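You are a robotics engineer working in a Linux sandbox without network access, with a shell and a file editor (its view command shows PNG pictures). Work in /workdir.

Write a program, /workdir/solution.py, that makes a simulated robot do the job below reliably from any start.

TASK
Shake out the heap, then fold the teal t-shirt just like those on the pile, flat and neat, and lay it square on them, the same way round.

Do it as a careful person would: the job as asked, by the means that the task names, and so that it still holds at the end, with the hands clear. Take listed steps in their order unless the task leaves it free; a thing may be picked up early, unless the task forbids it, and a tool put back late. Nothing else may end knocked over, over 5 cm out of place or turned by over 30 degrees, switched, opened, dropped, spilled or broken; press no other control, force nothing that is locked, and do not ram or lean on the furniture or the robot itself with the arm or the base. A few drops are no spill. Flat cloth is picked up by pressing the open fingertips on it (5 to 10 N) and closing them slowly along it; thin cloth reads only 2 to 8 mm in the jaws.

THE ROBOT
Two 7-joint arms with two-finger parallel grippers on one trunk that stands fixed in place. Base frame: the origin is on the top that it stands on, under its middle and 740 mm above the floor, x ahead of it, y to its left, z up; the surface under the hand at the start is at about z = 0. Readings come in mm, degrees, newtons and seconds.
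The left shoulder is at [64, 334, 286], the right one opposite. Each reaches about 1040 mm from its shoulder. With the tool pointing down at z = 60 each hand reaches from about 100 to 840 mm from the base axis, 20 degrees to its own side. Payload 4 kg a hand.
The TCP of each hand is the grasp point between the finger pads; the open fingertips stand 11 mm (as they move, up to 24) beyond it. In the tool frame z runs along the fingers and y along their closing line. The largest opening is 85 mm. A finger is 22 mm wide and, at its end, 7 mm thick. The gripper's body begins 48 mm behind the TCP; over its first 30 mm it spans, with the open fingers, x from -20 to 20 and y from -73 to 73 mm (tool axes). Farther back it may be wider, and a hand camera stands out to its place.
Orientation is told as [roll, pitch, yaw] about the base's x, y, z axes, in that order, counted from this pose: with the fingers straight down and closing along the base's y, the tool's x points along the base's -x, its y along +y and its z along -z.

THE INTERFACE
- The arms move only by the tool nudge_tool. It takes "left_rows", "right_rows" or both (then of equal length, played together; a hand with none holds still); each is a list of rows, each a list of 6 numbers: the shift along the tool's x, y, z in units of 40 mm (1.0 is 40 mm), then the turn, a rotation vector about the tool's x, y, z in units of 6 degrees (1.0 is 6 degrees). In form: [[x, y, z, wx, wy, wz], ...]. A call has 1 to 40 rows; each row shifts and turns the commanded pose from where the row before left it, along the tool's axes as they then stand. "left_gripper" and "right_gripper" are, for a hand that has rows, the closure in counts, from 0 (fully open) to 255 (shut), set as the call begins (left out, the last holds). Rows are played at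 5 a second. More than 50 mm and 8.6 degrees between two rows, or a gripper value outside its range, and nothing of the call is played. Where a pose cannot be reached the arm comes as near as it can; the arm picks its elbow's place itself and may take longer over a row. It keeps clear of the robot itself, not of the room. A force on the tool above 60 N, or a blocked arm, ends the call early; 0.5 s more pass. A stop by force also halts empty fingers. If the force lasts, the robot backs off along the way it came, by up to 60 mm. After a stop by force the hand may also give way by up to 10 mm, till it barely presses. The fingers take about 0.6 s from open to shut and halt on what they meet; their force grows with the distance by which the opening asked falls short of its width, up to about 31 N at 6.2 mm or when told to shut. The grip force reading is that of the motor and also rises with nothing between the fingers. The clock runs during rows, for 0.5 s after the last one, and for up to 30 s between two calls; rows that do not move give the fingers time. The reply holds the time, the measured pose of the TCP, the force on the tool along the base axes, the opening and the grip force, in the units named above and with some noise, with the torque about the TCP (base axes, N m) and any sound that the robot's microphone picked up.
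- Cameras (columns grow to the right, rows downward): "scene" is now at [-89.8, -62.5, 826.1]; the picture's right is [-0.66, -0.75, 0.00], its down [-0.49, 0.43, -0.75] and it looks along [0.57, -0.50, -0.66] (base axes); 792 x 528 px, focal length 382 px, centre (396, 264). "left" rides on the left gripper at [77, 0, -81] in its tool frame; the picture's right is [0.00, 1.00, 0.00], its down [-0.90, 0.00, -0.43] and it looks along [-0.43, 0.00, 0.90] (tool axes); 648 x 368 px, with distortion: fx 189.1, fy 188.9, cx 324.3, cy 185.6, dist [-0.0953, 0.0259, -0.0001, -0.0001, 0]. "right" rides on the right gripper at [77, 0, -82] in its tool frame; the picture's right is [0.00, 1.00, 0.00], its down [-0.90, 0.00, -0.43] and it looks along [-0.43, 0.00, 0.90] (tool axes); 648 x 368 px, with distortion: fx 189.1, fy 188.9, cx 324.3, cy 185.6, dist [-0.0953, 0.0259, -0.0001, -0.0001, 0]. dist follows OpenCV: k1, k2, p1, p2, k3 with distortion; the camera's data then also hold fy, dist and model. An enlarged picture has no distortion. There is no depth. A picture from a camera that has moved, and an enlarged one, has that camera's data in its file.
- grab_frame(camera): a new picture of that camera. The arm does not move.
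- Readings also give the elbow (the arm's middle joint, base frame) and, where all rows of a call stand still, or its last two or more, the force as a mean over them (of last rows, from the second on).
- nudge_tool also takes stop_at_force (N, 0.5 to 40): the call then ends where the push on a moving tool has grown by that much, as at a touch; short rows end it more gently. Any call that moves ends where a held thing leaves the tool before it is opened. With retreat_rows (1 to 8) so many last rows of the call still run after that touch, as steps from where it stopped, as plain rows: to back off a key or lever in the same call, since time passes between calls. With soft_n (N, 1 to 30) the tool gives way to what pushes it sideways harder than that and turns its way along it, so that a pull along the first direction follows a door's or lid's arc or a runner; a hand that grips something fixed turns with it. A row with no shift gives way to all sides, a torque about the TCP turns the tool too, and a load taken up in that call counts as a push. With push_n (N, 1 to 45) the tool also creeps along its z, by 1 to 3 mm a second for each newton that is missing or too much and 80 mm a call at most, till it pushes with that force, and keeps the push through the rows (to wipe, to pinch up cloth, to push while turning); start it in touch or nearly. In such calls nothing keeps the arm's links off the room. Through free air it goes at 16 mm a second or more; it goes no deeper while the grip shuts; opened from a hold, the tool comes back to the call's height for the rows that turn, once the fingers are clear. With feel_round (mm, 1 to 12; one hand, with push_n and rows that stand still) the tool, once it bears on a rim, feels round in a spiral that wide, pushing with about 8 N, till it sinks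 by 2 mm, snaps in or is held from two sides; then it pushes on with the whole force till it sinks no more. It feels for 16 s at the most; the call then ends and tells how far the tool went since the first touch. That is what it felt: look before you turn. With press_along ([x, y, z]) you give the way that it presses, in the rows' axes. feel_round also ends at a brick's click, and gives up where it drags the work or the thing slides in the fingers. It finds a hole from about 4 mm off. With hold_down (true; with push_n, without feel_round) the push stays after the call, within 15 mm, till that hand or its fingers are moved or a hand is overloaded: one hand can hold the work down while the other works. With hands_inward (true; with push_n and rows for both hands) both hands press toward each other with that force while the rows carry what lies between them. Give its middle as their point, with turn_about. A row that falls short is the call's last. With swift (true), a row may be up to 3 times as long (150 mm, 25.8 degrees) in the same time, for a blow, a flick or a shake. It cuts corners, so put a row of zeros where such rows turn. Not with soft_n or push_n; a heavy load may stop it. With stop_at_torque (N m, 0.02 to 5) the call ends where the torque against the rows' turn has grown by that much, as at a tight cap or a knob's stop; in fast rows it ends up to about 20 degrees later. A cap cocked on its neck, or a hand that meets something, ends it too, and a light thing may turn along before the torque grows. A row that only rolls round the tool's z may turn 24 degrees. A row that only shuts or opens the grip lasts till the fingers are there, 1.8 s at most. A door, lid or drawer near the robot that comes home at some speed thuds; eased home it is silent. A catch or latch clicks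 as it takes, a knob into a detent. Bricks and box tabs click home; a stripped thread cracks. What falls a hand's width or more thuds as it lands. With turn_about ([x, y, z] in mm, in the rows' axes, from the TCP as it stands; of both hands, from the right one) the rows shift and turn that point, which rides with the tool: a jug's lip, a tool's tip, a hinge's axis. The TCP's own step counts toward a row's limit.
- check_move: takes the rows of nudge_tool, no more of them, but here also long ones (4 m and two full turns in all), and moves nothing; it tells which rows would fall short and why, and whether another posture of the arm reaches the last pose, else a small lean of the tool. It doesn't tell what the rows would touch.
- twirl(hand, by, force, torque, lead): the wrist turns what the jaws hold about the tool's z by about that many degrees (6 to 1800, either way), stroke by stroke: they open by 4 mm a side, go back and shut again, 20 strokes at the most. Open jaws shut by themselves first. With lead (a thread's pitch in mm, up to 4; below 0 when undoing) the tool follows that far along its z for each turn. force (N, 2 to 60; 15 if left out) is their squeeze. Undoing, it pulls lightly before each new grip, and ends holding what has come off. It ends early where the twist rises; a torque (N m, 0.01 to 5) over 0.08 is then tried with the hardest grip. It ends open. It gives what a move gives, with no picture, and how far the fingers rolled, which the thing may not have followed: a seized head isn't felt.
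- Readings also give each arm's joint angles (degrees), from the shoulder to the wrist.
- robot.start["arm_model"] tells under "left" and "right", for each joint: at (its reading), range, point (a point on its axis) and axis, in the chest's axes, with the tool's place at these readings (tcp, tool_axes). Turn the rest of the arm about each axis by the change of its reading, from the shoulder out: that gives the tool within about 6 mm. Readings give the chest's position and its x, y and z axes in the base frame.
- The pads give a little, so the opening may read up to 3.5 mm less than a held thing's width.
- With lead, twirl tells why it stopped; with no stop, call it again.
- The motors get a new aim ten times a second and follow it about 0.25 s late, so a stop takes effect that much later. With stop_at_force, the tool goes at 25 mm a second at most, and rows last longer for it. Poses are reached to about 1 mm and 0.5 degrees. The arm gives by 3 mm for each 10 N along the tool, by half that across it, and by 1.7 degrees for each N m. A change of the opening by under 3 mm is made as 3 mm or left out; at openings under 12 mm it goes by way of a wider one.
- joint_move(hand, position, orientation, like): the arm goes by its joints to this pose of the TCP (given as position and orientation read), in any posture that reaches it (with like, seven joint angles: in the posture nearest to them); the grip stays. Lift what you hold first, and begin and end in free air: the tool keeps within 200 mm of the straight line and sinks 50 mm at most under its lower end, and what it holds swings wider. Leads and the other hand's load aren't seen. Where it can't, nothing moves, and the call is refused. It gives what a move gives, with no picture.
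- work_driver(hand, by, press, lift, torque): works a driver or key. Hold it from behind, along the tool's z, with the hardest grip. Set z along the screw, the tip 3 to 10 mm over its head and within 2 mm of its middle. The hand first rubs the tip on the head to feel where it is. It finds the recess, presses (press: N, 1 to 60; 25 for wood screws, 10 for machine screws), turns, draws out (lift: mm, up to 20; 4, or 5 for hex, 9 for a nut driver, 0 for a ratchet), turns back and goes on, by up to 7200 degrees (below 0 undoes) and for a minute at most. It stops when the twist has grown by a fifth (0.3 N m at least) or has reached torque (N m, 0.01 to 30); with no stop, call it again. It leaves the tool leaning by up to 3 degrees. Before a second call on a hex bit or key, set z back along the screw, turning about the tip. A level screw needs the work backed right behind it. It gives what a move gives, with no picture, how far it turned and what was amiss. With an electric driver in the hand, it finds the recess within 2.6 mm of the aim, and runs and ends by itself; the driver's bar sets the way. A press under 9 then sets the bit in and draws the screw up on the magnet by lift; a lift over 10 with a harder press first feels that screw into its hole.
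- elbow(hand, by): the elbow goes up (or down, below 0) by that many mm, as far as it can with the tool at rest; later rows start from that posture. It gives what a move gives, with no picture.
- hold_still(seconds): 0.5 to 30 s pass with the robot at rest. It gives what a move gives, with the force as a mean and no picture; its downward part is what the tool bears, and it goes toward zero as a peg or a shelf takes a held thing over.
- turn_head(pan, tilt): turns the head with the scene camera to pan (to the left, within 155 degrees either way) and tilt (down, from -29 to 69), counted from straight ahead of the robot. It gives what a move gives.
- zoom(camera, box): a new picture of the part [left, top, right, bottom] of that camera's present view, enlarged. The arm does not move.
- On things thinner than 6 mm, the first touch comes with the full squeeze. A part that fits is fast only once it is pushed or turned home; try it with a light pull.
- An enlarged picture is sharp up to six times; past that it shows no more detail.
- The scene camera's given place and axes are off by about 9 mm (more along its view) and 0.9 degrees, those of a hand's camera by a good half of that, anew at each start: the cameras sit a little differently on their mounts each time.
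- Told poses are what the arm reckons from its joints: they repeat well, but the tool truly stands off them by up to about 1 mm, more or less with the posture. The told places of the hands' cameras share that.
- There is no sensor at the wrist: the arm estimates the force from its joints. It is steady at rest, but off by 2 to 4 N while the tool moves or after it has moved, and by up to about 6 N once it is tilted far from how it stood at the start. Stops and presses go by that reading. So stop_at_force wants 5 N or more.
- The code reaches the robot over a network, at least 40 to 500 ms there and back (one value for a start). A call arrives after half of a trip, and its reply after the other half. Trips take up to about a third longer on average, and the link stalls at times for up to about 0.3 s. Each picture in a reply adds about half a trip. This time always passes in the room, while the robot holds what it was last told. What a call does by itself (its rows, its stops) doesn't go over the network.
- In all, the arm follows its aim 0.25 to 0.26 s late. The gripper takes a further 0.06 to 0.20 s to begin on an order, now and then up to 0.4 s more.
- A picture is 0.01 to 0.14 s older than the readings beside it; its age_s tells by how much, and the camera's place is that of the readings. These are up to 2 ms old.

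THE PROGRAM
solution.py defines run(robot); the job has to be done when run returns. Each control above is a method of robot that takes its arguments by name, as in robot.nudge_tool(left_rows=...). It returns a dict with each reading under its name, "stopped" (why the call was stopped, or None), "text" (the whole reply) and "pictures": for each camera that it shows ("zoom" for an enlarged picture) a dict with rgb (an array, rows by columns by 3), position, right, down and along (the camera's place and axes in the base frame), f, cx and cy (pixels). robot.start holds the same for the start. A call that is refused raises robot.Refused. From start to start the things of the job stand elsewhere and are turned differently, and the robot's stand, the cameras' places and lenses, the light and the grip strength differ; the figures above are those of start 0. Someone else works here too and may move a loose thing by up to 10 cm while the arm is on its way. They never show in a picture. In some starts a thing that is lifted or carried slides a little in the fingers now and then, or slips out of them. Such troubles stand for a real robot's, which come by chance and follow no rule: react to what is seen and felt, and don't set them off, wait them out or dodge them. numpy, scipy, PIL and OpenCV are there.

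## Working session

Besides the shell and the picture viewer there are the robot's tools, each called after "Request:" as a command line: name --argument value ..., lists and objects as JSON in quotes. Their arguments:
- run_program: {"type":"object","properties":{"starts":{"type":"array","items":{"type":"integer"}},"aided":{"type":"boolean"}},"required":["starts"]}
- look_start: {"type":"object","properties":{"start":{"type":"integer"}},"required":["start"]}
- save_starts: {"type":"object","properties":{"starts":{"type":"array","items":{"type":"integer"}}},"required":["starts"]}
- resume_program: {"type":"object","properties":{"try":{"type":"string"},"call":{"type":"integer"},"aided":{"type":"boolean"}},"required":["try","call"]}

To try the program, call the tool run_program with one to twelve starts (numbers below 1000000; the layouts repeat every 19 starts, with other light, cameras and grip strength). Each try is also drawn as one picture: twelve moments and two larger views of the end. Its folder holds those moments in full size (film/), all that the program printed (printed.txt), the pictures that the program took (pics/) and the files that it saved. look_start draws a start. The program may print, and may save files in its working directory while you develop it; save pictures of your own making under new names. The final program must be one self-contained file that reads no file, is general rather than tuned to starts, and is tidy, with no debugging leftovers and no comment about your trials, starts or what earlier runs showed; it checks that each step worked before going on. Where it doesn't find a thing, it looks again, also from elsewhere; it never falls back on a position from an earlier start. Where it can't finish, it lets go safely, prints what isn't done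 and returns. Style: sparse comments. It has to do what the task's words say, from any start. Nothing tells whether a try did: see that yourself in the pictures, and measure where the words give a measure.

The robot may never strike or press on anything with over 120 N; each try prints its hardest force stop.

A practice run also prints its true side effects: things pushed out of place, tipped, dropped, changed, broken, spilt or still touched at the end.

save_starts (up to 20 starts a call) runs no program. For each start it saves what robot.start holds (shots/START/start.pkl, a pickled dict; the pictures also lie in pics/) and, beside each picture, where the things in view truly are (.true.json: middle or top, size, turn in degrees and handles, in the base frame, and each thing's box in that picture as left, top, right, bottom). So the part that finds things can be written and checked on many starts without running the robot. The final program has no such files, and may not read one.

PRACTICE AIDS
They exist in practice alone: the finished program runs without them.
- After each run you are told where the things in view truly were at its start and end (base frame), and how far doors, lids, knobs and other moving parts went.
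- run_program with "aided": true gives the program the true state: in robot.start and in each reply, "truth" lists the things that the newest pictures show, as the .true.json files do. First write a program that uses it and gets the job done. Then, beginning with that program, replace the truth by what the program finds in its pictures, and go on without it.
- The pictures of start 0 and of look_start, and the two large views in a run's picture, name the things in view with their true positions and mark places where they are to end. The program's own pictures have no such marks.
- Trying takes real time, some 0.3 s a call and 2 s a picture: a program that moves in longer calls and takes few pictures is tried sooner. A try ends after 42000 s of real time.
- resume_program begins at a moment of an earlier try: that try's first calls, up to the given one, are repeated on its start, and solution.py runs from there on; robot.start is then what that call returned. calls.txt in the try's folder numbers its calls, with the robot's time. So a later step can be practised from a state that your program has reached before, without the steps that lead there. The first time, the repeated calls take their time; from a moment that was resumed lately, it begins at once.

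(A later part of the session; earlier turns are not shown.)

```bash
cd /workdir && cat src/b_plan.py
```

```text
class Frame:
    """A place and a direction u on the table (or a batch of them); v runs to the left of u."""

    def __init__(self, origin, angle):
        self.origin, self.angle = np.asarray(origin, float), np.asarray(angle, float)

    def __getitem__(self, i):
        return Frame(self.origin[i], self.angle[i])

    def world(self, u, v):
        d = heading(self.angle)
        return self.origin + np.asarray(u)[..., None] * d + np.asarray(v)[..., None] * left_of(d)

    def local(self, xy):
        d, offset = heading(self.angle), xy[..., :2] - self.origin
        return np.stack([dot(offset, d), dot(offset, left_of(d))], -1)

    def moved(self, u=0.0, v=0.0, turn=0.0):
        return Frame(self.world(u, v), self.angle + turn)

    def key(self, u, v, z, turn=0.0, play=None, speed=230.0):
        return Key(at(self.world(u, v), z), self.angle + np.radians(turn), play, speed)


class Stack(Frame):
    """A folded shirt or a pile: the origin is the middle of the collar end, u points away from the fold."""

    def __init__(self, origin, angle, length, width, height):
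        super().__init__(origin, angle)
        self.length, self.width, self.height = length, width, height
        self.middle = self.world(-length / 2, 0)

    def distance(self, xy):
        d = np.abs(self.local(xy) + (self.length / 2, 0)) - (self.length / 2, self.width / 2)
        return norm(np.maximum(d, 0)) + np.minimum(d.max(-1), 0)


class Room:
    """The table top, the walls along it and the pile on it."""

    def __init__(self, middle, axes, half, walls):
        self.middle, self.axes, self.half, self.walls = middle, axes, half, walls
        self.pile = None

    def inside(self, xy):
        return (self.half - np.abs((xy[..., :2] - self.middle) @ self.axes.T)).min(-1)

    def from_wall(self, xy):
        d = np.full(xy.shape[:-1], 1e3)
        for normal, offset in self.walls:
            d = np.minimum(d, offset - xy[..., :2] @ normal)
        return d

    def from_pile(self, xy):
        return np.full(xy.shape[:-1], 1e3) if self.pile is None else self.pile.distance(xy)


FINGER_TIP = 24.0
FINGER_HALF = 11.0
HAND_CAMERA, FREE_VIEW = np.array([77.0, 0.0, -81.0]), np.array([-0.14, 0.0, 0.99])
JOINT_WEIGHTS = np.array([1.5, 1.5, 1.0, 1.0, 0.6, 0.6, 0.5])
TUCKED = np.radians([[0, 0, 135, 0, 50], [0, 0, 132, 0, 55], [0, 0, 30, 90, 100], [0, 0, 30, -90, 100]])
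PINCH, SET_DOWN, LOOSE, FREE = (10, 35, 14), (20, 50, 30), (45, 85, 60), (150, 85, 60)


def tcp_for(tip, R):
    """TCP that puts the shut fingertips at tip, whose z is that of their lowest corner."""
    return tip - FINGER_TIP * R[..., 2] + FINGER_HALF * np.abs(R[..., 2, 0])[..., None] * UP


def tip_of(p, R):
    return p + FINGER_TIP * R[..., 2] - FINGER_HALF * np.abs(R[..., 2, 0])[..., None] * UP


class Key:
    """A point of the fingertips' way, with the heading of the edge that they hold.

    play bounds the hand's turn, lean and roll there in degrees; without it the hand goes over from the keys around.
    """

    def __init__(self, tip, yaw, play=None, speed=230.0):
        self.tip, self.yaw, self.play, self.speed = np.asarray(tip, float), yaw, play, speed


class Stroke:
    """Fingertip points with their attitudes, and the joints' way through them."""

    def __init__(self, keys, angles, way, cost, fault):
        self.keys, self.angles, self.way, self.cost, self.fault = keys, angles, way, cost, fault
        self.tips = np.array([k.tip for k in keys])


def steps(counts):
    """Weights of the keys along a way with counts[i] even steps from key i to key i + 1."""
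    s = np.concatenate([[0.0]] + [i + np.arange(1, n + 1) / n for i, n in enumerate(counts)])
    return np.maximum(1 - np.abs(s[:, None] - np.arange(len(counts) + 1)), 0)


def knot_weights(keys):
    """Share of each key with play in the attitude at every key, and those plays."""
    knots = [i for i, k in enumerate(keys) if k.play is not None]
    weights = np.array([np.interp(range(len(keys)), knots, e) for e in np.eye(len(knots))]).T
    return weights, np.radians([keys[i].play for i in knots]), knots


class Search:
    """A population of attitudes for one hand's keys."""

    SIZE, ELITE = 120, 10

    def __init__(self, planner, hand, keys, counts, partner, begin):
        self.planner, self.hand, self.keys, self.begin = planner, hand, keys, begin
        self.tips, self.yaws = np.array([k.tip for k in keys]), np.unwrap([k.yaw for k in keys])
        self.steps = steps(counts)
        self.blend, self.play, knots = knot_weights(keys)
        self.best, rng = None, planner.rng
        guess = planner.easy_lean(hand, self.tips[knots], self.yaws[knots], partner if partner is None else partner[knots])
        spread = rng.uniform(0.05, 0.6, (self.SIZE, 1, 1))
        self.x = np.clip(guess / np.maximum(self.play, 1e-6), -1, 1) + spread * rng.normal(size=(self.SIZE,) + self.play.shape)
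        self.twist, self.flips = rng.normal(0, 0.45, self.SIZE), rng.random((self.SIZE, 2)) < (0.5, 0.12)
        self.noise = 0.22

    def advance(self, others):
        arm, rng = self.planner.arms[self.hand], self.planner.rng
        self.x = self.x.clip(-1, 1)
        offsets = self.x * self.play
        if self.begin:
            q, first = self.begin
            self.flips[:, 0] = abs(wrap(first[0] - self.yaws[0])) > np.pi / 2
        sign = np.where(self.flips[:, :1], -1.0, 1.0)
        if self.begin:
            offsets[:, 0] = wrap(first[0] - self.yaws[0] - np.pi * self.flips[0, 0]), first[1] * sign[0, 0], first[2] * sign[0, 0]
        angles = self.blend @ offsets
        angles = np.stack([angles[..., 0] + self.yaws + np.pi * self.flips[:, :1], sign * angles[..., 1], sign * angles[..., 2]], -1)
        R = attitude(self.steps @ angles)
        p = tcp_for(self.steps @ self.tips, R)
        q, short = (np.tile(q, (self.SIZE, 1)), np.zeros(self.SIZE)) if self.begin else arm.inverse(p[:, 0], R[:, 0], self.twist, self.flips[:, 1])
        way, miss = arm.follow(q, p, R)
        fault, tight = self.planner.judge(self.hand, way, miss, others)
        fault[:, 0] = 0 if self.begin else fault[:, 0] + np.maximum(short - 2, 0) / 4
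        local = 6 * fault + 2 * (fault > 0) + tight + 0.2 * way[..., 2] ** 2 + 0.08 * way[..., 4] ** 2
        own = (self.x ** 2 * np.sqrt(self.play)).sum(-1) * 0.4
        cost = 0.5 * (local.max(-1) + local.mean(-1)) + own.mean(-1) + 0.05 * np.abs(np.diff(offsets, axis=1)).sum((-1, -2))
        order = np.argsort(cost)
        i = order[0]
        self.best = Stroke(self.keys, angles[i], way[i], cost[i], fault[i].max())
        self.balls = arm.balls(way[i])
        share = self.steps @ self.blend
        near = local @ (share / share.sum(0)) + own + 0.1 * cost[:, None]
        pick = rng.choice(order[:self.ELITE], self.SIZE)
        pick[0] = i
        mixed = np.argsort(near, 0)[rng.integers(0, self.ELITE, near.shape), np.arange(near.shape[1])]
        parents = np.where(np.arange(self.SIZE)[:, None] % 2, mixed, pick[:, None])
        noise = self.noise * rng.uniform(0.2, 1.6, self.SIZE) * (np.arange(self.SIZE) > 0)
        self.x = self.x[parents, np.arange(near.shape[1])] + noise[:, None, None] * rng.normal(size=self.x.shape)
        self.twist = self.twist[pick] + noise * rng.normal(size=self.SIZE)
        self.flips = self.flips[pick] ^ (rng.random(self.flips.shape) < noise[:, None] * (0.8, 0.2))
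        self.noise *= 0.85


class Plan(dict):
    """The strokes of the hands that take part."""

    @property
    def cost(self):
        return sum(s.cost for s in self.values())

    @property
    def fault(self):
        return max(s.fault for s in self.values())


class Planner:
    def __init__(self, start):
        chest = np.array(start["chest position"], float)
        self.arms = {h: Arm(start["arm_model"][h], chest) for h in HANDS}
        self.room = None
        self.rng = np.random.default_rng(0)

    def from_robot(self, xy):
        """Distance on the table from the robot's three feet."""
        bases = [norm(xy[..., :2] - arm.shoulder[:2]) - 50 for arm in self.arms.values()]
        return np.min(bases + [segment_distance(xy[..., :2], *POST_FOOT) - 36], 0)

    def clearance(self, hand, balls):
        r = Arm.RADII
        free = [(segment_distance(balls, *POST) - r - 40).min(-1), (norm(balls - HEAD) - r - 140).min(-1)]
        for h, arm in self.arms.items():
            d = balls - arm.shoulder.astype(np.float32)
            d[..., 2] = np.maximum(d[..., 2], 0)
            free.append((norm(d) - r - 62)[..., 4 if h == hand else 0:].min(-1))
        free.append(gap_between(balls[..., 7:, :], balls[..., :3, :], r[7:], r[:3]))
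        if self.room:
            floor = np.where(self.room.from_pile(balls) < r / 2, self.room.pile.height if self.room.pile else 0.0, 0.0)
            above = np.maximum(balls[..., 2] - floor, -self.room.inside(balls)) - r
            free += [above[..., :-1].min(-1), (self.room.from_wall(balls) - r - 12).min(-1)]
        return np.min(free, 0)

    def judge(self, hand, way, miss, others=None):
        """Fault (0 where the arm can be) and discomfort along joint ways (..., n, 7)."""
        arm = self.arms[hand]
        balls = arm.balls(way)
        slack, free = arm.slack(way), self.clearance(hand, balls)
        if others is not None:
            free = np.minimum(free, gap_between(balls, others) - 6)
        straight = np.degrees(np.abs(way[..., 3]))
        jump = np.degrees(np.abs(np.diff(way, axis=-2, prepend=way[..., :1, :])).max(-1))
        fault = (np.maximum(1.5 - slack, 0) + np.maximum(-free, 0) / 4 + np.maximum(miss - 15, 0) / 4
                 + np.maximum(14 - straight, 0) / 2 + np.maximum(jump - 45, 0) / 4)
        return fault, np.minimum(excess(10 - slack, 10) + excess(25 - free, 25) + excess(32 - straight, 20), 4)

    def easy_lean(self, hand, tips, yaws, partner):
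        """Turn, lean and roll that bring the wrist to where the arm is at ease."""
        offset = tips[:, :2] - self.arms[hand].shoulder[:2]
        r, height = norm(offset), tips[:, 2] + 334 - self.arms[hand].shoulder[2]
        lean = np.radians(np.arange(0, 91, 5))[:, None]
        fits = np.hypot(r - 334 * np.sin(lean), height - 334 * (1 - np.cos(lean))) < 670 + 40 * np.sin(lean)
        inward = np.where(fits.any(0), np.sin(lean[fits.argmax(0), 0]), 1) - np.maximum(310 - r, 0) / 334
        shift = -inward[:, None] * unit(offset)
        if partner is not None:
            apart = tips[:, :2] - partner[:, :2]
            shift = shift + unit(apart) * np.maximum(230 - norm(apart), 0)[:, None] / 668
        d = heading(yaws)
        return np.arcsin(np.stack([0 * r, dot(shift, d), -dot(shift, left_of(d))], -1).clip(-1, 1))

    def solve(self, goals, begin=None, still=None, rounds=5):
        """Attitudes for the keys of one or both hands. begin: their joints and attitudes now; still: balls to keep off."""
        tips = {h: np.array([k.tip for k in keys]) for h, keys in goals.items()}
        turns = [np.abs(np.diff(np.unwrap([k.yaw for k in keys]))) * 170 for keys in goals.values()]
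        counts = np.ceil(np.max([norm(np.diff(t, axis=0)) for t in tips.values()] + turns, 0) / 60).astype(int).clip(2)
        searches = {h: Search(self, h, keys, counts, tips.get(OTHER[h]), begin and begin[h]) for h, keys in goals.items()}
        for turn in range(2 * rounds):
            for h, search in searches.items():
                other = searches.get(OTHER[h])
                search.advance(other.balls if other and other.best else still)
            plan = Plan({h: s.best for h, s in searches.items()})
            if (turn >= rounds - 1 and plan.fault == 0) or (turn >= 2 and plan.fault > 60 / turn):
                break
        return plan

    def strain(self, goals):
        """A quick guess at how hard batches of keys are to reach."""
        total, lines = 0.0, []
        for h, keys in goals.items():
            along = steps([2] * (len(keys) - 1))
            blend, play, _ = knot_weights(keys)
            play = np.degrees(along @ blend @ play)
            tips = along @ np.stack(np.broadcast_arrays(*[k.tip for k in keys]), -2)
            yaws = np.stack(np.broadcast_arrays(*[k.yaw for k in keys]), -1) @ along.T
            xy, shoulder = tips[..., :2], self.arms[h].shoulder[:2]
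            r, way = norm(xy - shoulder), bearing(xy - shoulder)
            give = np.hypot(play[:, 1] * np.cos(way - yaws), play[:, 2] * np.sin(way - yaws))
            post = np.stack([-0.21 * (tips[..., 2] + 300), 0 * r], -1)
            cost = (excess(np.hypot(r, tips[..., 2] + 48) - 670, 50 + 3.5 * give) + excess(310 - r, 50 + 2.5 * give)
                    + excess(140 - segment_distance(xy, post, 0 * post), 40 + give) + excess(130 - segment_distance(post, shoulder, xy), 110)
                    + excess(190 - norm(xy - self.arms[OTHER[h]].shoulder[:2]), 70) + excess(110 - self.room.from_wall(xy), 50)
                    + excess(np.degrees(np.abs(np.unwrap(way))) - 165, 25))
            total = total + cost.max(-1)
            lines.append((xy, shoulder, xy - 150 * unit(xy - shoulder)))
        if len(lines) == 2:
            apart = np.minimum(*[segment_distance(a[0], b[1], b[2]) for a, b in (lines, lines[::-1])])
            crossed = np.all([dot(left_of(a[0] - a[1]), b[0] - a[1]) * dot(left_of(a[0] - a[1]), b[1] - a[1]) < 0 for a, b in (lines, lines[::-1])], 0)
            total = total + excess(170 - np.where(crossed, -apart, apart), 110).max(-1)
        return total

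    def route(self, hand, q, goal, others, floor=150.0):
        """Postures that lead from joints q to goal through free air, or None."""
        arm, along, best = self.arms[hand], steps([12] * 3), None
        ends = arm.forward(np.stack([q, goal]))[0]
        vias = (q + np.array([[1], [2]]) / 3 * (goal - q))[None]
        for size, spread in ((1, 0.0), (60, 0.3), (200, 0.6), (80, 0.3), (80, 0.15), (80, 0.1), (80, 0.05)):
            vias = np.tile(vias, (size, 1, 1))
            spread = spread * self.rng.uniform(0.2, 1.2, (size, 1, 1))
            if size > 100:
                vias[60:] = q + self.rng.uniform((-0.1, 0.8), (0.2, 1.1), (size - 60, 2))[..., None] * (goal - q)
                vias[60:, :, 1:6], spread[60:] = self.rng.choice(TUCKED, (size - 60, 1)), spread[60:] ** 2 / 6
            noise = self.rng.normal(size=(size, 1, 7)) + 0.6 * self.rng.normal(size=(size, 2, 7))
            vias = np.clip(vias + spread * noise, arm.low + 0.1, arm.high - 0.1)
            way = along @ np.concatenate([np.tile(q, (size, 1, 1)), vias, np.tile(goal, (size, 1, 1))], 1)
            fault, tight = (c[:, 2:-1].max(-1) for c in self.judge(hand, way, 0, others))
            p = arm.forward(way)[0]
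            lowest = np.minimum(floor, np.min([e[2] + 0.7 * norm(p - e) for e in ends], 0) - 3)
            fault = fault + np.maximum(np.maximum(lowest - p[..., 2], p[..., 2] - 1200), 0).max(-1) / 4
            cost = 10 * fault + 3 * (fault > 0) + tight + 0.3 * norm(np.diff(way, axis=1)).sum(-1)
            i = cost.argmin()
            if best is None or cost[i] < best[0]:
                best = cost[i], fault[i], tight[i], way[i], p[i], vias[i:i + 1]
            _, fault, tight, way, p, vias = best
            if fault == 0 and tight < 1:
                break
        if fault > 0.5:
            return None
        stops = [0]
        for j in range(2, len(way)):
            i = stops[-1]
            bowed = np.abs(way[i:j + 1] - np.linspace(way[i], way[j], j - i + 1)).max() > 0.02
            if bowed or segment_distance(p[i:j], p[i], p[j]).max() > 70 or p[i:j, 2].min() < min(p[i, 2], p[j, 2]) - 20:
                stops.append(j - 1)
        return way[stops[1:] + [-1]]

    def postures(self, hand, p, angles):
        """Joints for a batch of tool poses, with their balls and their cost."""
        arm = self.arms[hand]
        q, miss = arm.inverse(p, attitude(angles), self.rng.normal(0, 0.3, len(p)))
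        fault, tight = self.judge(hand, q[:, None], 5 * miss[:, None])
        return q, arm.balls(q), (50 * (fault > 0) + fault + 2 * tight)[:, 0] + 0.3 * (q[:, 2] ** 2 + q[:, 4] ** 2) + excess(np.abs(q[:, 6]) - 2, 1)

    def aside(self, hand, q, others, sight=None, must=False):
        """A posture near q that keeps off the balls others and out of a sight (eye, points)."""
        n, arm = 500, self.arms[hand]
        p = at(arm.shoulder[:2] + heading(self.rng.uniform(-3, 3, n)) * self.rng.uniform(280, 480, (n, 1)), self.rng.uniform(230, 480, n))
        options, balls, cost = self.postures(hand, p, self.rng.normal(0, (9, 0.15, 0.15), (n, 3)))
        if not must and arm.forward(q)[0][2] > 90:
            options, balls, cost = np.vstack([options, q]), np.vstack([balls, arm.balls(q)[None]]), np.r_[cost, 0]
        cost = cost + 0.5 * norm((options - q) * JOINT_WEIGHTS) + 3 * excess(60 - gap_between(balls[:, None], others).min(-1), 40)
        if sight:
            cost = cost + 30 * hidden(balls, Arm.RADII + 35, *sight)
        return options[cost.argmin()]

    def viewpoint(self, hand, q, points):
        """Cost and posture for a look from above at the points with the hand's camera, and the camera's place."""
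        n, target = 700, points.mean(0)
        angles = self.rng.normal(0, (9, 0.17, 0.17), (n, 3))
        R = attitude(angles)
        ray, far = R @ FREE_VIEW, self.rng.uniform(520, 640, n)
        eye = target - far[:, None] * ray
        options, balls, cost = self.postures(hand, eye - R @ HAND_CAMERA, angles)
        fixed = fixed_balls(self.arms)
        across = (points - eye[:, None]) @ R
        cut = (np.abs(np.arctan2(-across[..., 0], across[..., 2]) - 0.14) > 0.46).mean(-1)
        covered = hidden(balls[:, :7], Arm.RADII[:7] + 20, eye, points) + hidden(fixed[:, :3], fixed[:, 3], eye, points) + cut
        cost = cost + 30 * covered + (norm(ray[:, :2]) / 0.2) ** 2 + 0.3 * norm((options - q) * JOINT_WEIGHTS)
        i = cost.argmin()
        return cost[i], options[i], eye[i]


def fixed_balls(arms):
    """Balls (x, y, z, radius) that cover the post and the arms' bases."""
    balls = [np.r_[POST[0] + t * (POST[1] - POST[0]), 32] for t in np.linspace(0, 0.8, 18)]
    balls += [np.r_[x, 0, 10, 42] for x in (-55, -15, 25, 50)]
    return np.array(balls + [np.r_[arm.shoulder[:2], z, 58] for arm in arms.values() for z in np.linspace(0, 230, 7)])


def hidden(balls, radii, eye, points):
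    """Share of the points that the balls hide from the eye."""
    d = segment_distance(balls[..., :, None, :], eye[..., None, None, :], points)
    return (d < radii[:, None]).any(-2).mean(-1)
```

```bash
cd /workdir && cat src/c_see.py
```

```text
class Grid:
    """A square of the table seen from above; rows run along x, columns along y."""

    def __init__(self, middle, reach, cell):
        self.cell, self.origin = cell, np.asarray(middle, float)[:2] - reach
        self.n = int(2 * reach / cell)
        self.xy = self.origin + cell * np.moveaxis(np.indices((self.n, self.n)), 0, -1)

    def index(self, xy):
        return (xy[..., :2] - self.origin) / self.cell

    def read(self, image, xy, outside=None):
        mode = {"mode": "nearest"} if outside is None else {"cval": outside}
        return ndimage.map_coordinates(image, np.moveaxis(self.index(xy), -1, 0).reshape(2, -1), order=1, **mode).reshape(xy.shape[:-1])

    def outline(self, mask):
        curves = cv2.findContours(mask.astype(np.uint8), cv2.RETR_EXTERNAL, cv2.CHAIN_APPROX_NONE)[0]
        return self.origin + self.cell * max(curves, key=len)[:, 0, ::-1]

    def depth(self, mask):
        """Distance from the mask's edge, negative outside."""
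        inside, outside = ndimage.distance_transform_edt(mask), ndimage.distance_transform_edt(~mask)
        return self.cell * np.where(mask, inside - 0.5, 0.5 - outside)


class View:
    """A picture with its camera's place, corrected by the error of that camera's mount."""

    def __init__(self, picture, camera, mounts, balls):
        self.picture, self.camera, self.mounts, self.balls = picture, camera, mounts, balls
        self.rgb = np.ascontiguousarray(picture["rgb"]).astype(np.float32)
        self.lens = np.array([picture["f"], picture.get("fy", picture["f"])]), np.array([picture["cx"], picture["cy"]]) - 0.5

    def frame(self, error=None):
        error = self.mounts[self.camera] if error is None else error
        axes = unit([self.picture[k] for k in ("right", "down", "along")]).T
        return np.array(self.picture["position"], float) + axes @ error[:3], axes @ rotmat(error[3:])

    def project(self, points):
        eye, axes = self.frame()
        d = (points - eye) @ axes
        uv = d[..., :2] / np.maximum(d[..., 2:], 1e-3)
        if self.picture.get("dist") is not None:
            r2 = np.minimum((uv ** 2).sum(-1, keepdims=True), 9)
            uv = uv * (1 + self.picture["dist"][0] * r2 + self.picture["dist"][1] * r2 ** 2)
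        return uv * self.lens[0] + self.lens[1]

    def seen(self, points):
        """Which of the points are in the picture and not behind the robot."""
        uv, eye = self.project(points), self.frame()[0]
        shown = ((uv > 2) & (uv < np.array(self.rgb.shape[1::-1]) - 3)).all(-1)
        far = norm(points - eye)
        rays = (points - eye) / far[..., None]
        for ball in self.balls:
            d = norm(ball[:3] - eye)
            if d > ball[3]:
                along = rays @ (ball[:3] - eye)
                shown &= (along < math.sqrt(d * d - ball[3] ** 2)) | (along > far + ball[3])
        return shown

    def top(self, grid, z=0.0):
        """The picture as it would look on a plane at height z, and where that is seen."""
        points = at(grid.xy, z)
        uv = self.project(points).astype(np.float32)
        coarse = self.seen(points[::2, ::2]).astype(np.uint8)
        seen = cv2.erode(coarse.repeat(2, 0).repeat(2, 1)[:grid.n, :grid.n], np.ones((3, 3))) > 0
        return cv2.remap(self.rgb, uv[..., 0], uv[..., 1], cv2.INTER_LINEAR), seen


def tints(rgb):
    """Log ratios of green and of blue to red."""
    v = np.log(cv2.GaussianBlur(rgb, (0, 0), 0.7) + 4)
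    return v[..., 1:] - v[..., :1]


def wood_tint(tint, where):
    sample = tint[where]
    warm = sample[sample[:, 1] <= np.percentile(sample[:, 1], 50)]
    return np.median(warm, 0)


def is_wood(tint, wood):
    return (np.abs(tint - wood) < (0.15, 0.22)).all(-1)


def is_teal(tint, wood):
    t = tint - wood
    return (t[..., 0] > 0.52) & (t[..., 1] > 0.8) & (t[..., 1] > t[..., 0] + 0.08)


def find_table(views):
    """The table under the robot as a Room; a side beyond which no floor boards show is a wall."""
    grid = Grid((0, 0), 1250, 6.0)
    tops = [v.top(grid) for v in views]
    near = norm(grid.xy) < 330
    shades = [tints(rgb) for rgb, _ in tops]
    wood = wood_tint(np.array(shades), np.array([seen & near for _, seen in tops]))
    votes = sum(seen * np.where(is_wood(t, wood), 1.0, np.where(is_teal(t, wood), 0.0, -1.0)) for t, (_, seen) in zip(shades, tops))
    known = votes != 0
    points, votes = grid.xy[known], np.sign(votes[known])

    def fit(angle):
        axes = np.array([heading(angle), left_of(heading(angle))])
        local, ends = points @ axes.T, np.array([[-200.0, 200.0]] * 2)
        bins = np.arange(-1800, 1801, 3)
        for k in (0, 1, 0, 1):
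            band = (local[:, 1 - k] > ends[1 - k, 0]) & (local[:, 1 - k] < ends[1 - k, 1])
            total = np.r_[0, np.cumsum(np.histogram(local[band, k], bins, weights=votes[band])[0])]
            low, high = np.where(bins < 0, total, np.inf).argmin(), np.where(bins > 0, total, -np.inf).argmax()
            ends[k] = bins[low], bins[high]
        return total[high] - total[low], angle, axes, ends

    best = max((fit(a) for a in np.radians(np.arange(0, 90, 3))), key=lambda f: f[0])
    _, _, axes, ends = max((fit(best[1] + a) for a in np.radians(np.arange(-2.5, 2.6, 0.25))), key=lambda f: f[0])
    if np.diff(ends).min() < 450:
        raise Failed("the table top was not found")
    local, sides = grid.xy @ axes.T, []
    for k, end in np.ndindex(2, 2):
        beyond = (local[..., k] - ends[k, end]) * (2 * end - 1)
        strip = (beyond > 50) & (beyond < 250) & (local[..., 1 - k] > ends[1 - k, 0]) & (local[..., 1 - k] < ends[1 - k, 1])
        grain = []
        for rgb, seen in tops:
            grey = np.log(rgb.mean(-1) + 4)
            grain.append(np.abs(cv2.GaussianBlur(grey, (0, 0), 0.7) - cv2.GaussianBlur(grey, (0, 0), 2.5))[strip & seen])
        grain = np.concatenate(grain)
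        sides.append((np.median(grain) if len(grain) > 200 else 0.0, axes[k] * (2 * end - 1), abs(ends[k, end])))
    boards = max(s[0] for s in sides)
    return Room(ends.mean(1) @ axes, axes, np.diff(ends)[:, 0] / 2, [s[1:] for s in sides if s[0] < 0.35 * boards])


def grain_matches(a, b, grid):
    """Places where the grain of two top views agrees: point in a, point in b, weight matrix."""
    found, half, reach = [], 24, 20
    for i in range(half + reach, grid.n - half - reach, 30):
        for j in range(half + reach, grid.n - half - reach, 30):
            patch = np.s_[i - half:i + half + 1, j - half:j + half + 1]
            if a[1][patch].mean() < 0.9 or b[1][patch].mean() < 0.9:
                continue
            window = b[0][i - half - reach:i + half + reach + 1, j - half - reach:j + half + reach + 1]
            fit = cv2.matchTemplate(window, a[0][patch], cv2.TM_CCOEFF_NORMED)
            u, v = np.unravel_index(fit.argmax(), fit.shape)
            if fit[u, v] < 0.55 or min(u, v) < 2 or max(u, v) > 2 * reach - 2:
                continue
            du, dv = np.mgrid[-2:3, -2:3].reshape(2, -1)
            c = np.linalg.lstsq(np.stack([du * du / 2, du * dv, dv * dv / 2, du, dv, 1 + 0 * du], 1), fit[u + du, v + dv], rcond=None)[0]
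            bend, ways = np.linalg.eigh(-np.array([[c[0], c[1]], [c[1], c[2]]]))
            bend = np.maximum(bend - 0.004, 1e-5)
            shift = np.array([u, v]) - reach + np.clip(ways @ (ways.T @ c[3:5] / (bend + 0.004)), -1, 1)
            found.append((grid.xy[i, j], grid.xy[i, j] + grid.cell * shift, np.sqrt(bend / 0.1)[:, None] * ways.T))
    return found


def calibrate(views, room, mounts):
    """Finds the cameras' mount errors by making the table's grain agree between the views."""
    grid, names = Grid((200, 0), 750, 2.0), sorted(mounts)
    inside = room.inside(grid.xy) > 20
    spread = np.array([np.r_[[6.0] * 3, [0.011] * 3] * (1 if n == "scene" else 0.6) for n in names])
    for _ in range(2):
        tops = []
        for v in views:
            rgb, seen = v.top(grid)
            tint, good = tints(rgb), seen & inside
            if good.any():
                good &= cv2.erode(cv2.medianBlur(is_wood(tint, wood_tint(tint, good)).astype(np.uint8), 5), np.ones((9, 9))) > 0
            grey = np.log(rgb.mean(-1) + 4)
            tops.append(((cv2.GaussianBlur(grey, (0, 0), 1.0) - cv2.GaussianBlur(grey, (0, 0), 5.0)) * good, good))
        pairs = []
        for a, b in zip(*np.triu_indices(len(views), 1)):
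            found = grain_matches(tops[a], tops[b], grid)
            if len(found) >= 4:
                ends = [(views[k], (at([f[side] for f in found], 0) - views[k].frame()[0]) @ views[k].frame()[1]) for side, k in enumerate((a, b))]
                pairs.append((ends, np.array([f[2] for f in found])))
        if not pairs:
            return

        def misfit(x):
            errors, out = dict(zip(names, x.reshape(-1, 6) * spread)), [x]
            for ends, weight in pairs:
                hits = []
                for view, rays in ends:
                    eye, axes = view.frame(errors[view.camera])
                    rays = rays @ axes.T
                    hits.append(eye[:2] - eye[2] * rays[:, :2] / rays[:, 2:])
                out.append((weight @ (hits[0] - hits[1])[..., None]).ravel())
            return np.concatenate(out)

        x = (np.array([mounts[n] for n in names]) / spread).ravel()
        for loss in ("soft_l1", "cauchy"):
            x = optimize.least_squares(misfit, x, loss=loss, f_scale=1.0, max_nfev=25).x
        mounts.update(zip(names, x.reshape(-1, 6) * spread))


FINGER_BALLS = np.array([(0, s * y, z, r) for s in (-1, 1) for y, z, r in ((45, 0, 19), (50, -25, 24), (55, -50, 27), (20, 8, 19), (22, -20, 24), (15, -55, 36))], float)


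def robot_balls(arms, joints, camera):
    """Balls (x, y, z, radius) that cover the robot, as it may hide the table from a camera."""
    balls = list(fixed_balls(arms))
    for h, arm in arms.items():
        p, R, points, _ = arm.forward(joints[h])
        for a, b, r0, r1 in ((1, 3, 76, 76), (3, 5, 70, 66)):
            balls += [np.r_[points[a] * (1 - t) + points[b] * t, r0 * (1 - t) + r1 * t] for t in np.linspace(0, 1, 9)]
        if camera != h:
            balls += [np.r_[p + R @ b[:3], b[3] + 14] for b in np.array(Arm.TOOL_BALLS, float)]
        balls += [np.r_[p + R @ b[:3], b[3]] for b in FINGER_BALLS]
    return np.array(balls)
```

```bash
cd /workdir && cat src/d_moves.py
```

```text
LENGTH, WIDTH, SLEEVE = 420.0, 314.0, np.array([320.0, 249.0])
OUTLINE = np.array([(0, 0), (0, 156), (253, 160), (245, 201), SLEEVE, (378, 150), (402, 100), (424, 50), (415, 20), (414, 0)], float)
PAIRS = (HANDS, HANDS[::-1])
CARRY = (10, 55, 28)


def both(pair, keys):
    """Goals from keys(side): the pair's first hand works on the side v > 0."""
    return {hand: keys(side) for hand, side in zip(pair, (1, -1))}


def above(key, rise=100.0):
    return Key(key.tip + rise * UP, key.yaw)


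def taking(key):
    return [above(key), key]


def leaving(key):
    return [key, above(key)]


def folding(start, end, yaw, height, rise=0.8):
    """Keys that take an edge at start and turn it over to end."""
    keys = []
    for t, play in zip(np.linspace(0, np.pi, 7), (PINCH, None, None, CARRY, None, None, PINCH)):
        z = rise * norm(end - start) / 2 * np.sin(t) + height * t / np.pi
        keys.append(Key(at(start + (end - start) * (1 - np.cos(t)) / 2, z), yaw, play))
    return [above(keys[0])] + keys + [above(keys[-1])]


def laying(place, side, span, drop):
    """Keys that lay down what hangs by drop from two points; they end astride the place, with the cloth along its u."""
    v = side * span / 2
    return ([place.key(drop + 70, v, drop + 10, 90, LOOSE), place.key(0.62 * drop, v, 0.5 * drop, 90, LOOSE), place.key(70, v, 45, 90)]
            + leaving(place.key(0, v, 8, 90, SET_DOWN)))


def lifting(hold, point, side, span, drop):
    u, v = hold.local(point)
    return taking(hold.key(u, v, -1, 90, (25, 35, 14))) + [hold.key(u + 15, v, 90, 90), hold.key(120, side * span / 2, 0.9 * drop, 90, LOOSE, 300.0)]


def hem_hold(site):
    return site.moved(12)


def side_hold(site, side):
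    return site.moved(172, 186 * side, -1.29 * side)


def hem_laying(site, side):
    return laying(hem_hold(site), side, WIDTH - 30, LENGTH)


def trailing(line):
    shakes = [line.key(u, 0, z, 90, None, 520.0) for u, z in ((70, 440), (-50, 500), (70, 440), (-50, 500))]
    return [line.key(0, 0, 500, 90, FREE)] + shakes + [line.key(20, 0, 440, 90, LOOSE), line.key(280, 0, 190, 90, LOOSE, 300.0), line.key(440, 0, 50, 90)] + leaving(line.key(530, 0, 15, 90, SET_DOWN))


def spreading(place, side, span):
    v = side * span / 2
    return [place.key(330, v, 400, 90, LOOSE), place.key(400, v, 320, 90), place.key(280, v, 210, 90, LOOSE), place.key(110, v, 70, 90)] + leaving(place.key(0, v, 15, 90, (60, 50, 30)))


def side_folding(site, side, u, v):
    return folding(site.world(u, side * v), site.world(u, side * (215 - v)), site.angle, 10)


def hem_folding(site, side):
    return folding(site.world(12, side * 67), site.world(370, side * 67), site.angle + np.pi / 2, 22)


def picking_up(packet, side):
    v = side * 72
    return taking(packet.key(-12, v, 0, 90, PINCH)) + [packet.key(-45, v, 120, 90), packet.key(-190, v, 270, 90, LOOSE)]


def putting_down(goal, height, side):
    v = -side * 72
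    return [goal.key(-270, v, height + 250, -90, LOOSE), goal.key(-170, v, height + 170, -90), goal.key(-60, v, height + 80, -90)] + leaving(goal.key(-10, v, height + 20, -90, SET_DOWN))


def crowding(plan, frame, points, edge=15.0, pile=25.0, robot=15.0):
    """How badly points (u, v) of a batch of frames come too near the table's edge, the pile or the robot's feet."""
    u, v = np.asarray(points, float).T
    xy = Frame(frame.origin[..., None, :], frame.angle[..., None]).world(u, v)
    return (excess(edge - plan.room.inside(xy), 15) + excess(pile - plan.room.from_pile(xy), 15) + excess(robot - plan.from_robot(xy), 15)).max(-1)


def patch(u0, u1, v):
    return [(a, b) for a in np.linspace(u0, u1, int((u1 - u0) / 55) + 2) for b in np.linspace(-v, v, int(v / 27) + 2)]


def search(plan, cost, low, high, count=6, size=1500):
    """A few well-spread points between low and high where cost (of a batch) is small."""
    low, high = np.array(low, float), np.array(high, float)
    x = plan.rng.random((size, len(low)))
    for noise in (0.05, 0.025, 0.012, 0.005, None):
        c = cost(low + x * (high - low))
        seeds = []
        for i in np.argsort(c):
            if not seeds or np.abs(x[seeds] - x[i]).max(-1).min() > 0.06:
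                seeds.append(i)
                if len(seeds) >= (count if noise is None else 4 * count):
                    break
        if noise is None:
            return [(c[i], low + x[i] * (high - low)) for i in seeds]
        x = np.vstack([x[seeds], np.clip(np.repeat(x[seeds], size // (8 * count), 0) + plan.rng.normal(0, noise, (len(seeds) * (size // (8 * count)), len(low))), 0, 1)])


def brushing(plan, goals, drop):
    """How badly cloth that hangs drop mm from the tips comes near the robot or leaves the table."""
    lines = [steps([3] * (len(keys) - 1)) @ np.stack(np.broadcast_arrays(*[k.tip for k in keys]), -2) for keys in goals.values()]
    tips = np.concatenate([lines[0] * t + lines[-1] * (1 - t) for t in np.linspace(0, 1, 4 * len(lines) - 3)], -2)
    xy, top = tips[..., :2], tips[..., 2]
    post = [np.stack([POST[1, 0] / POST[1, 2] * np.maximum(z, 0), 0 * z], -1) for z in (top, top - drop)]
    near = np.min([segment_distance(xy, *post) - 30] + [norm(xy - arm.shoulder[:2]) - 55 for arm in plan.arms.values()], 0)
    return (excess(70 - near, 40) + excess(40 - plan.room.inside(xy), 80)).max(-1)


def bridge(starts, ends, x, long_way=False):
    """Joins two sets of keys by a bow; x holds its bulge (x, y, z) and extra turn at the middle."""
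    a, b = np.array([k[-1].tip for k in starts.values()]), np.array([ends[h][0].tip for h in starts])
    da, db = a[0] - a[-1], b[0] - b[-1]
    turn = wrap(bearing(db) - bearing(da))
    turn -= 2 * np.pi * np.sign(turn) * long_way
    goals = {}
    for h, side in zip(starts, (0.5, -0.5)):
        first, last = starts[h][-1].yaw, ends[h][0].yaw
        fix = np.pi * round((first + turn - last) / np.pi)
        keys = []
        for t in (0.25, 0.5, 0.75):
            bow = 4 * t * (1 - t)
            line = at(heading(bearing(da) + t * turn + bow * x[..., 3]) * (norm(da) * (1 - t) + norm(db) * t), 0)
            play = (LOOSE if len(starts) == 2 else FREE) if t == 0.5 or abs(turn) > 1.5 else None
            keys.append(Key(a.mean(0) * (1 - t) + b.mean(0) * t + bow * x[..., :3] + side * line, first + t * (last + fix - first) + bow * x[..., 3], play, 300.0))
        goals[h] = starts[h] + keys + [Key(k.tip, k.yaw + fix, k.play, k.speed) for k in ends[h]]
    return goals


def bridges(plan, starts, ends, drop, count=2):
    """The most promising ways from the keys starts to the keys ends, with their strain."""
    inner = {h: [Key(k[-1].tip, k[-1].yaw, LOOSE)] for h, k in starts.items()}, {h: [Key(k[0].tip, k[0].yaw, LOOSE)] for h, k in ends.items()}
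    found = []
    for long_way in (False, True)[:len(starts)]:
        def cost(x):
            goals = bridge(*inner, x, long_way)
            return plan.strain(goals) + brushing(plan, goals, drop) + norm(x / (300, 300, 150, 1.2)) ** 2 + 2 * long_way
        found += [(c, bridge(starts, ends, x, long_way)) for c, x in search(plan, cost, (-500, -500, 0, -1), (500, 500, 120, 1), count, 200)]
    return sorted(found, key=lambda f: f[0])[:count]


def best_of(plan, options, enough=1.0):
    """Solves options (extra cost, goals) in their order till one is good enough."""
    best = None
    for extra, goals in options:
        if best and best.total < extra:
            continue
        solved = plan.solve(goals)
        solved.total = solved.cost + extra + 100 * (solved.fault > 0)
        if best is None or solved.total < best.total:
            best = solved
        if best.total < extra + enough:
            break
    return best


def ring(middle, radius):
    return middle[:2] + radius * heading(np.arange(12) * np.pi / 6)


def wringing(starts, ends):
    """Cost of how far the cloth is carried and turned between two sets of keys."""
    a, b = np.array([k[-1].tip for k in starts.values()]), np.array([ends[h][0].tip for h in starts])
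    return float(norm(a.mean(0) - b.mean(0)) / 600 + excess(abs(wrap(bearing(a[0] - a[-1]) - bearing(b[0] - b[-1]))) - 0.8, 1.0))


def frames(plan, cost, middle, reach, count=3, size=900):
    """Frames within reach of middle where cost (of a batch of frames) is small."""
    found = search(plan, lambda x: cost(Frame(x[:, :2], x[:, 2])), np.r_[middle - reach, -3.3], np.r_[middle + reach, 3.3], count, size)
    return [(c, Frame(x[:2], x[2])) for c, x in found]


def easiest(plan, keys):
    return np.min([plan.strain(both(pair, keys)) for pair in PAIRS], 0)


def trail_lines(plan, hand, site):
    def cost(middle):
        line = middle.moved(-280)
        ends = easiest(plan, lambda s: taking(line.key(280 + 240 * s, 0, 0, 90, PINCH)))
        return (crowding(plan, line, patch(20, 550, 50), 60, 60, 50) + 0.5 * plan.strain({hand: trailing(line)}) + ends
                + brushing(plan, {hand: trailing(line)[:6]}, 500) + (norm(middle.origin - site.world(210, 0)) / 250) ** 2)
    return [(c, f.moved(-280)) for c, f in frames(plan, cost, site.world(210, 0), 400, 2)]


def spread_places(plan, pair, span, site):
    def cost(middle):
        place = middle.moved(-160)
        goals = both(pair, lambda s: spreading(place, s, span))
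        hem = easiest(plan, lambda s: taking(place.key(280, 140 * s, 0, 90, PINCH)))
        return (crowding(plan, place, patch(0, 60, span / 2 + 15) + patch(60, 340, 170), 40, 45, 35) + 0.5 * plan.strain(goals) + hem
                + 0.3 * brushing(plan, goals, 300) + (norm(middle.origin - site.world(210, 0)) / 250) ** 2)
    return [(c, f.moved(-160)) for c, f in frames(plan, cost, site.world(210, 0), 400, 2)]


def best_sites(plan, heap):
    """Places to fold the shirt at, with their cost, that all later steps can be done from."""
    pile = plan.room.pile
    shape = np.vstack([OUTLINE, OUTLINE * (1, -1), patch(0, 410, 150)])

    def cost(middle):
        site, packet = middle.moved(-210), middle.moved(200)
        sides = sum(np.min([plan.strain({h: side_folding(site, s, u, v)}) for h in HANDS], 0) for s in (1, -1) for u, v in (SLEEVE, (20, 145)))
        across = excess(110 - segment_distance(POST_FOOT.mean(0), middle.origin, pile.middle), 60) + excess(110 - segment_distance(POST_FOOT.mean(0), middle.origin, heap), 110)
        return (crowding(plan, site, shape, 22, 40, 30) + 0.1 * crowding(plan, site, patch(420, 510, 150), -120, 0, 0) + across
                + 0.5 * (easiest(plan, lambda s: hem_laying(site, s)) + easiest(plan, lambda s: hem_folding(site, s)) + sides)
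                + easiest(plan, lambda s: picking_up(packet, s)) + excess(np.abs(wrap(pile.angle - packet.angle - np.pi)) - 1.2, 1.5))

    sites = []
    for c, middle in frames(plan, cost, np.zeros(2), 850, 12, 4000):
        site = middle.moved(-210)
        if len(sites) == 5 or any(norm(site.origin - s.origin) < 60 and abs(wrap(site.angle - s.angle)) < 0.3 for _, s in sites):
            continue
        tasks = [[(0, both(p, lambda s: keys(site, s))) for p in PAIRS] for keys in (hem_laying, hem_folding)]
        tasks.append([(0.1 * strain, goals) for p in PAIRS for strain, goals in
                      bridges(plan, both(p, lambda s: picking_up(site.moved(410), s)), both(p, lambda s: putting_down(pile, pile.height, s)), 230, 1)])
        total = sum(best_of(plan, sorted(t, key=lambda o: float(plan.strain(o[1])))).total for t in tasks)
        if total < 100:
            sites.append((c + total, site))
    if not sites:
        raise Failed("there is no room to fold the shirt")
    return sorted(sites, key=lambda s: s[0])
```

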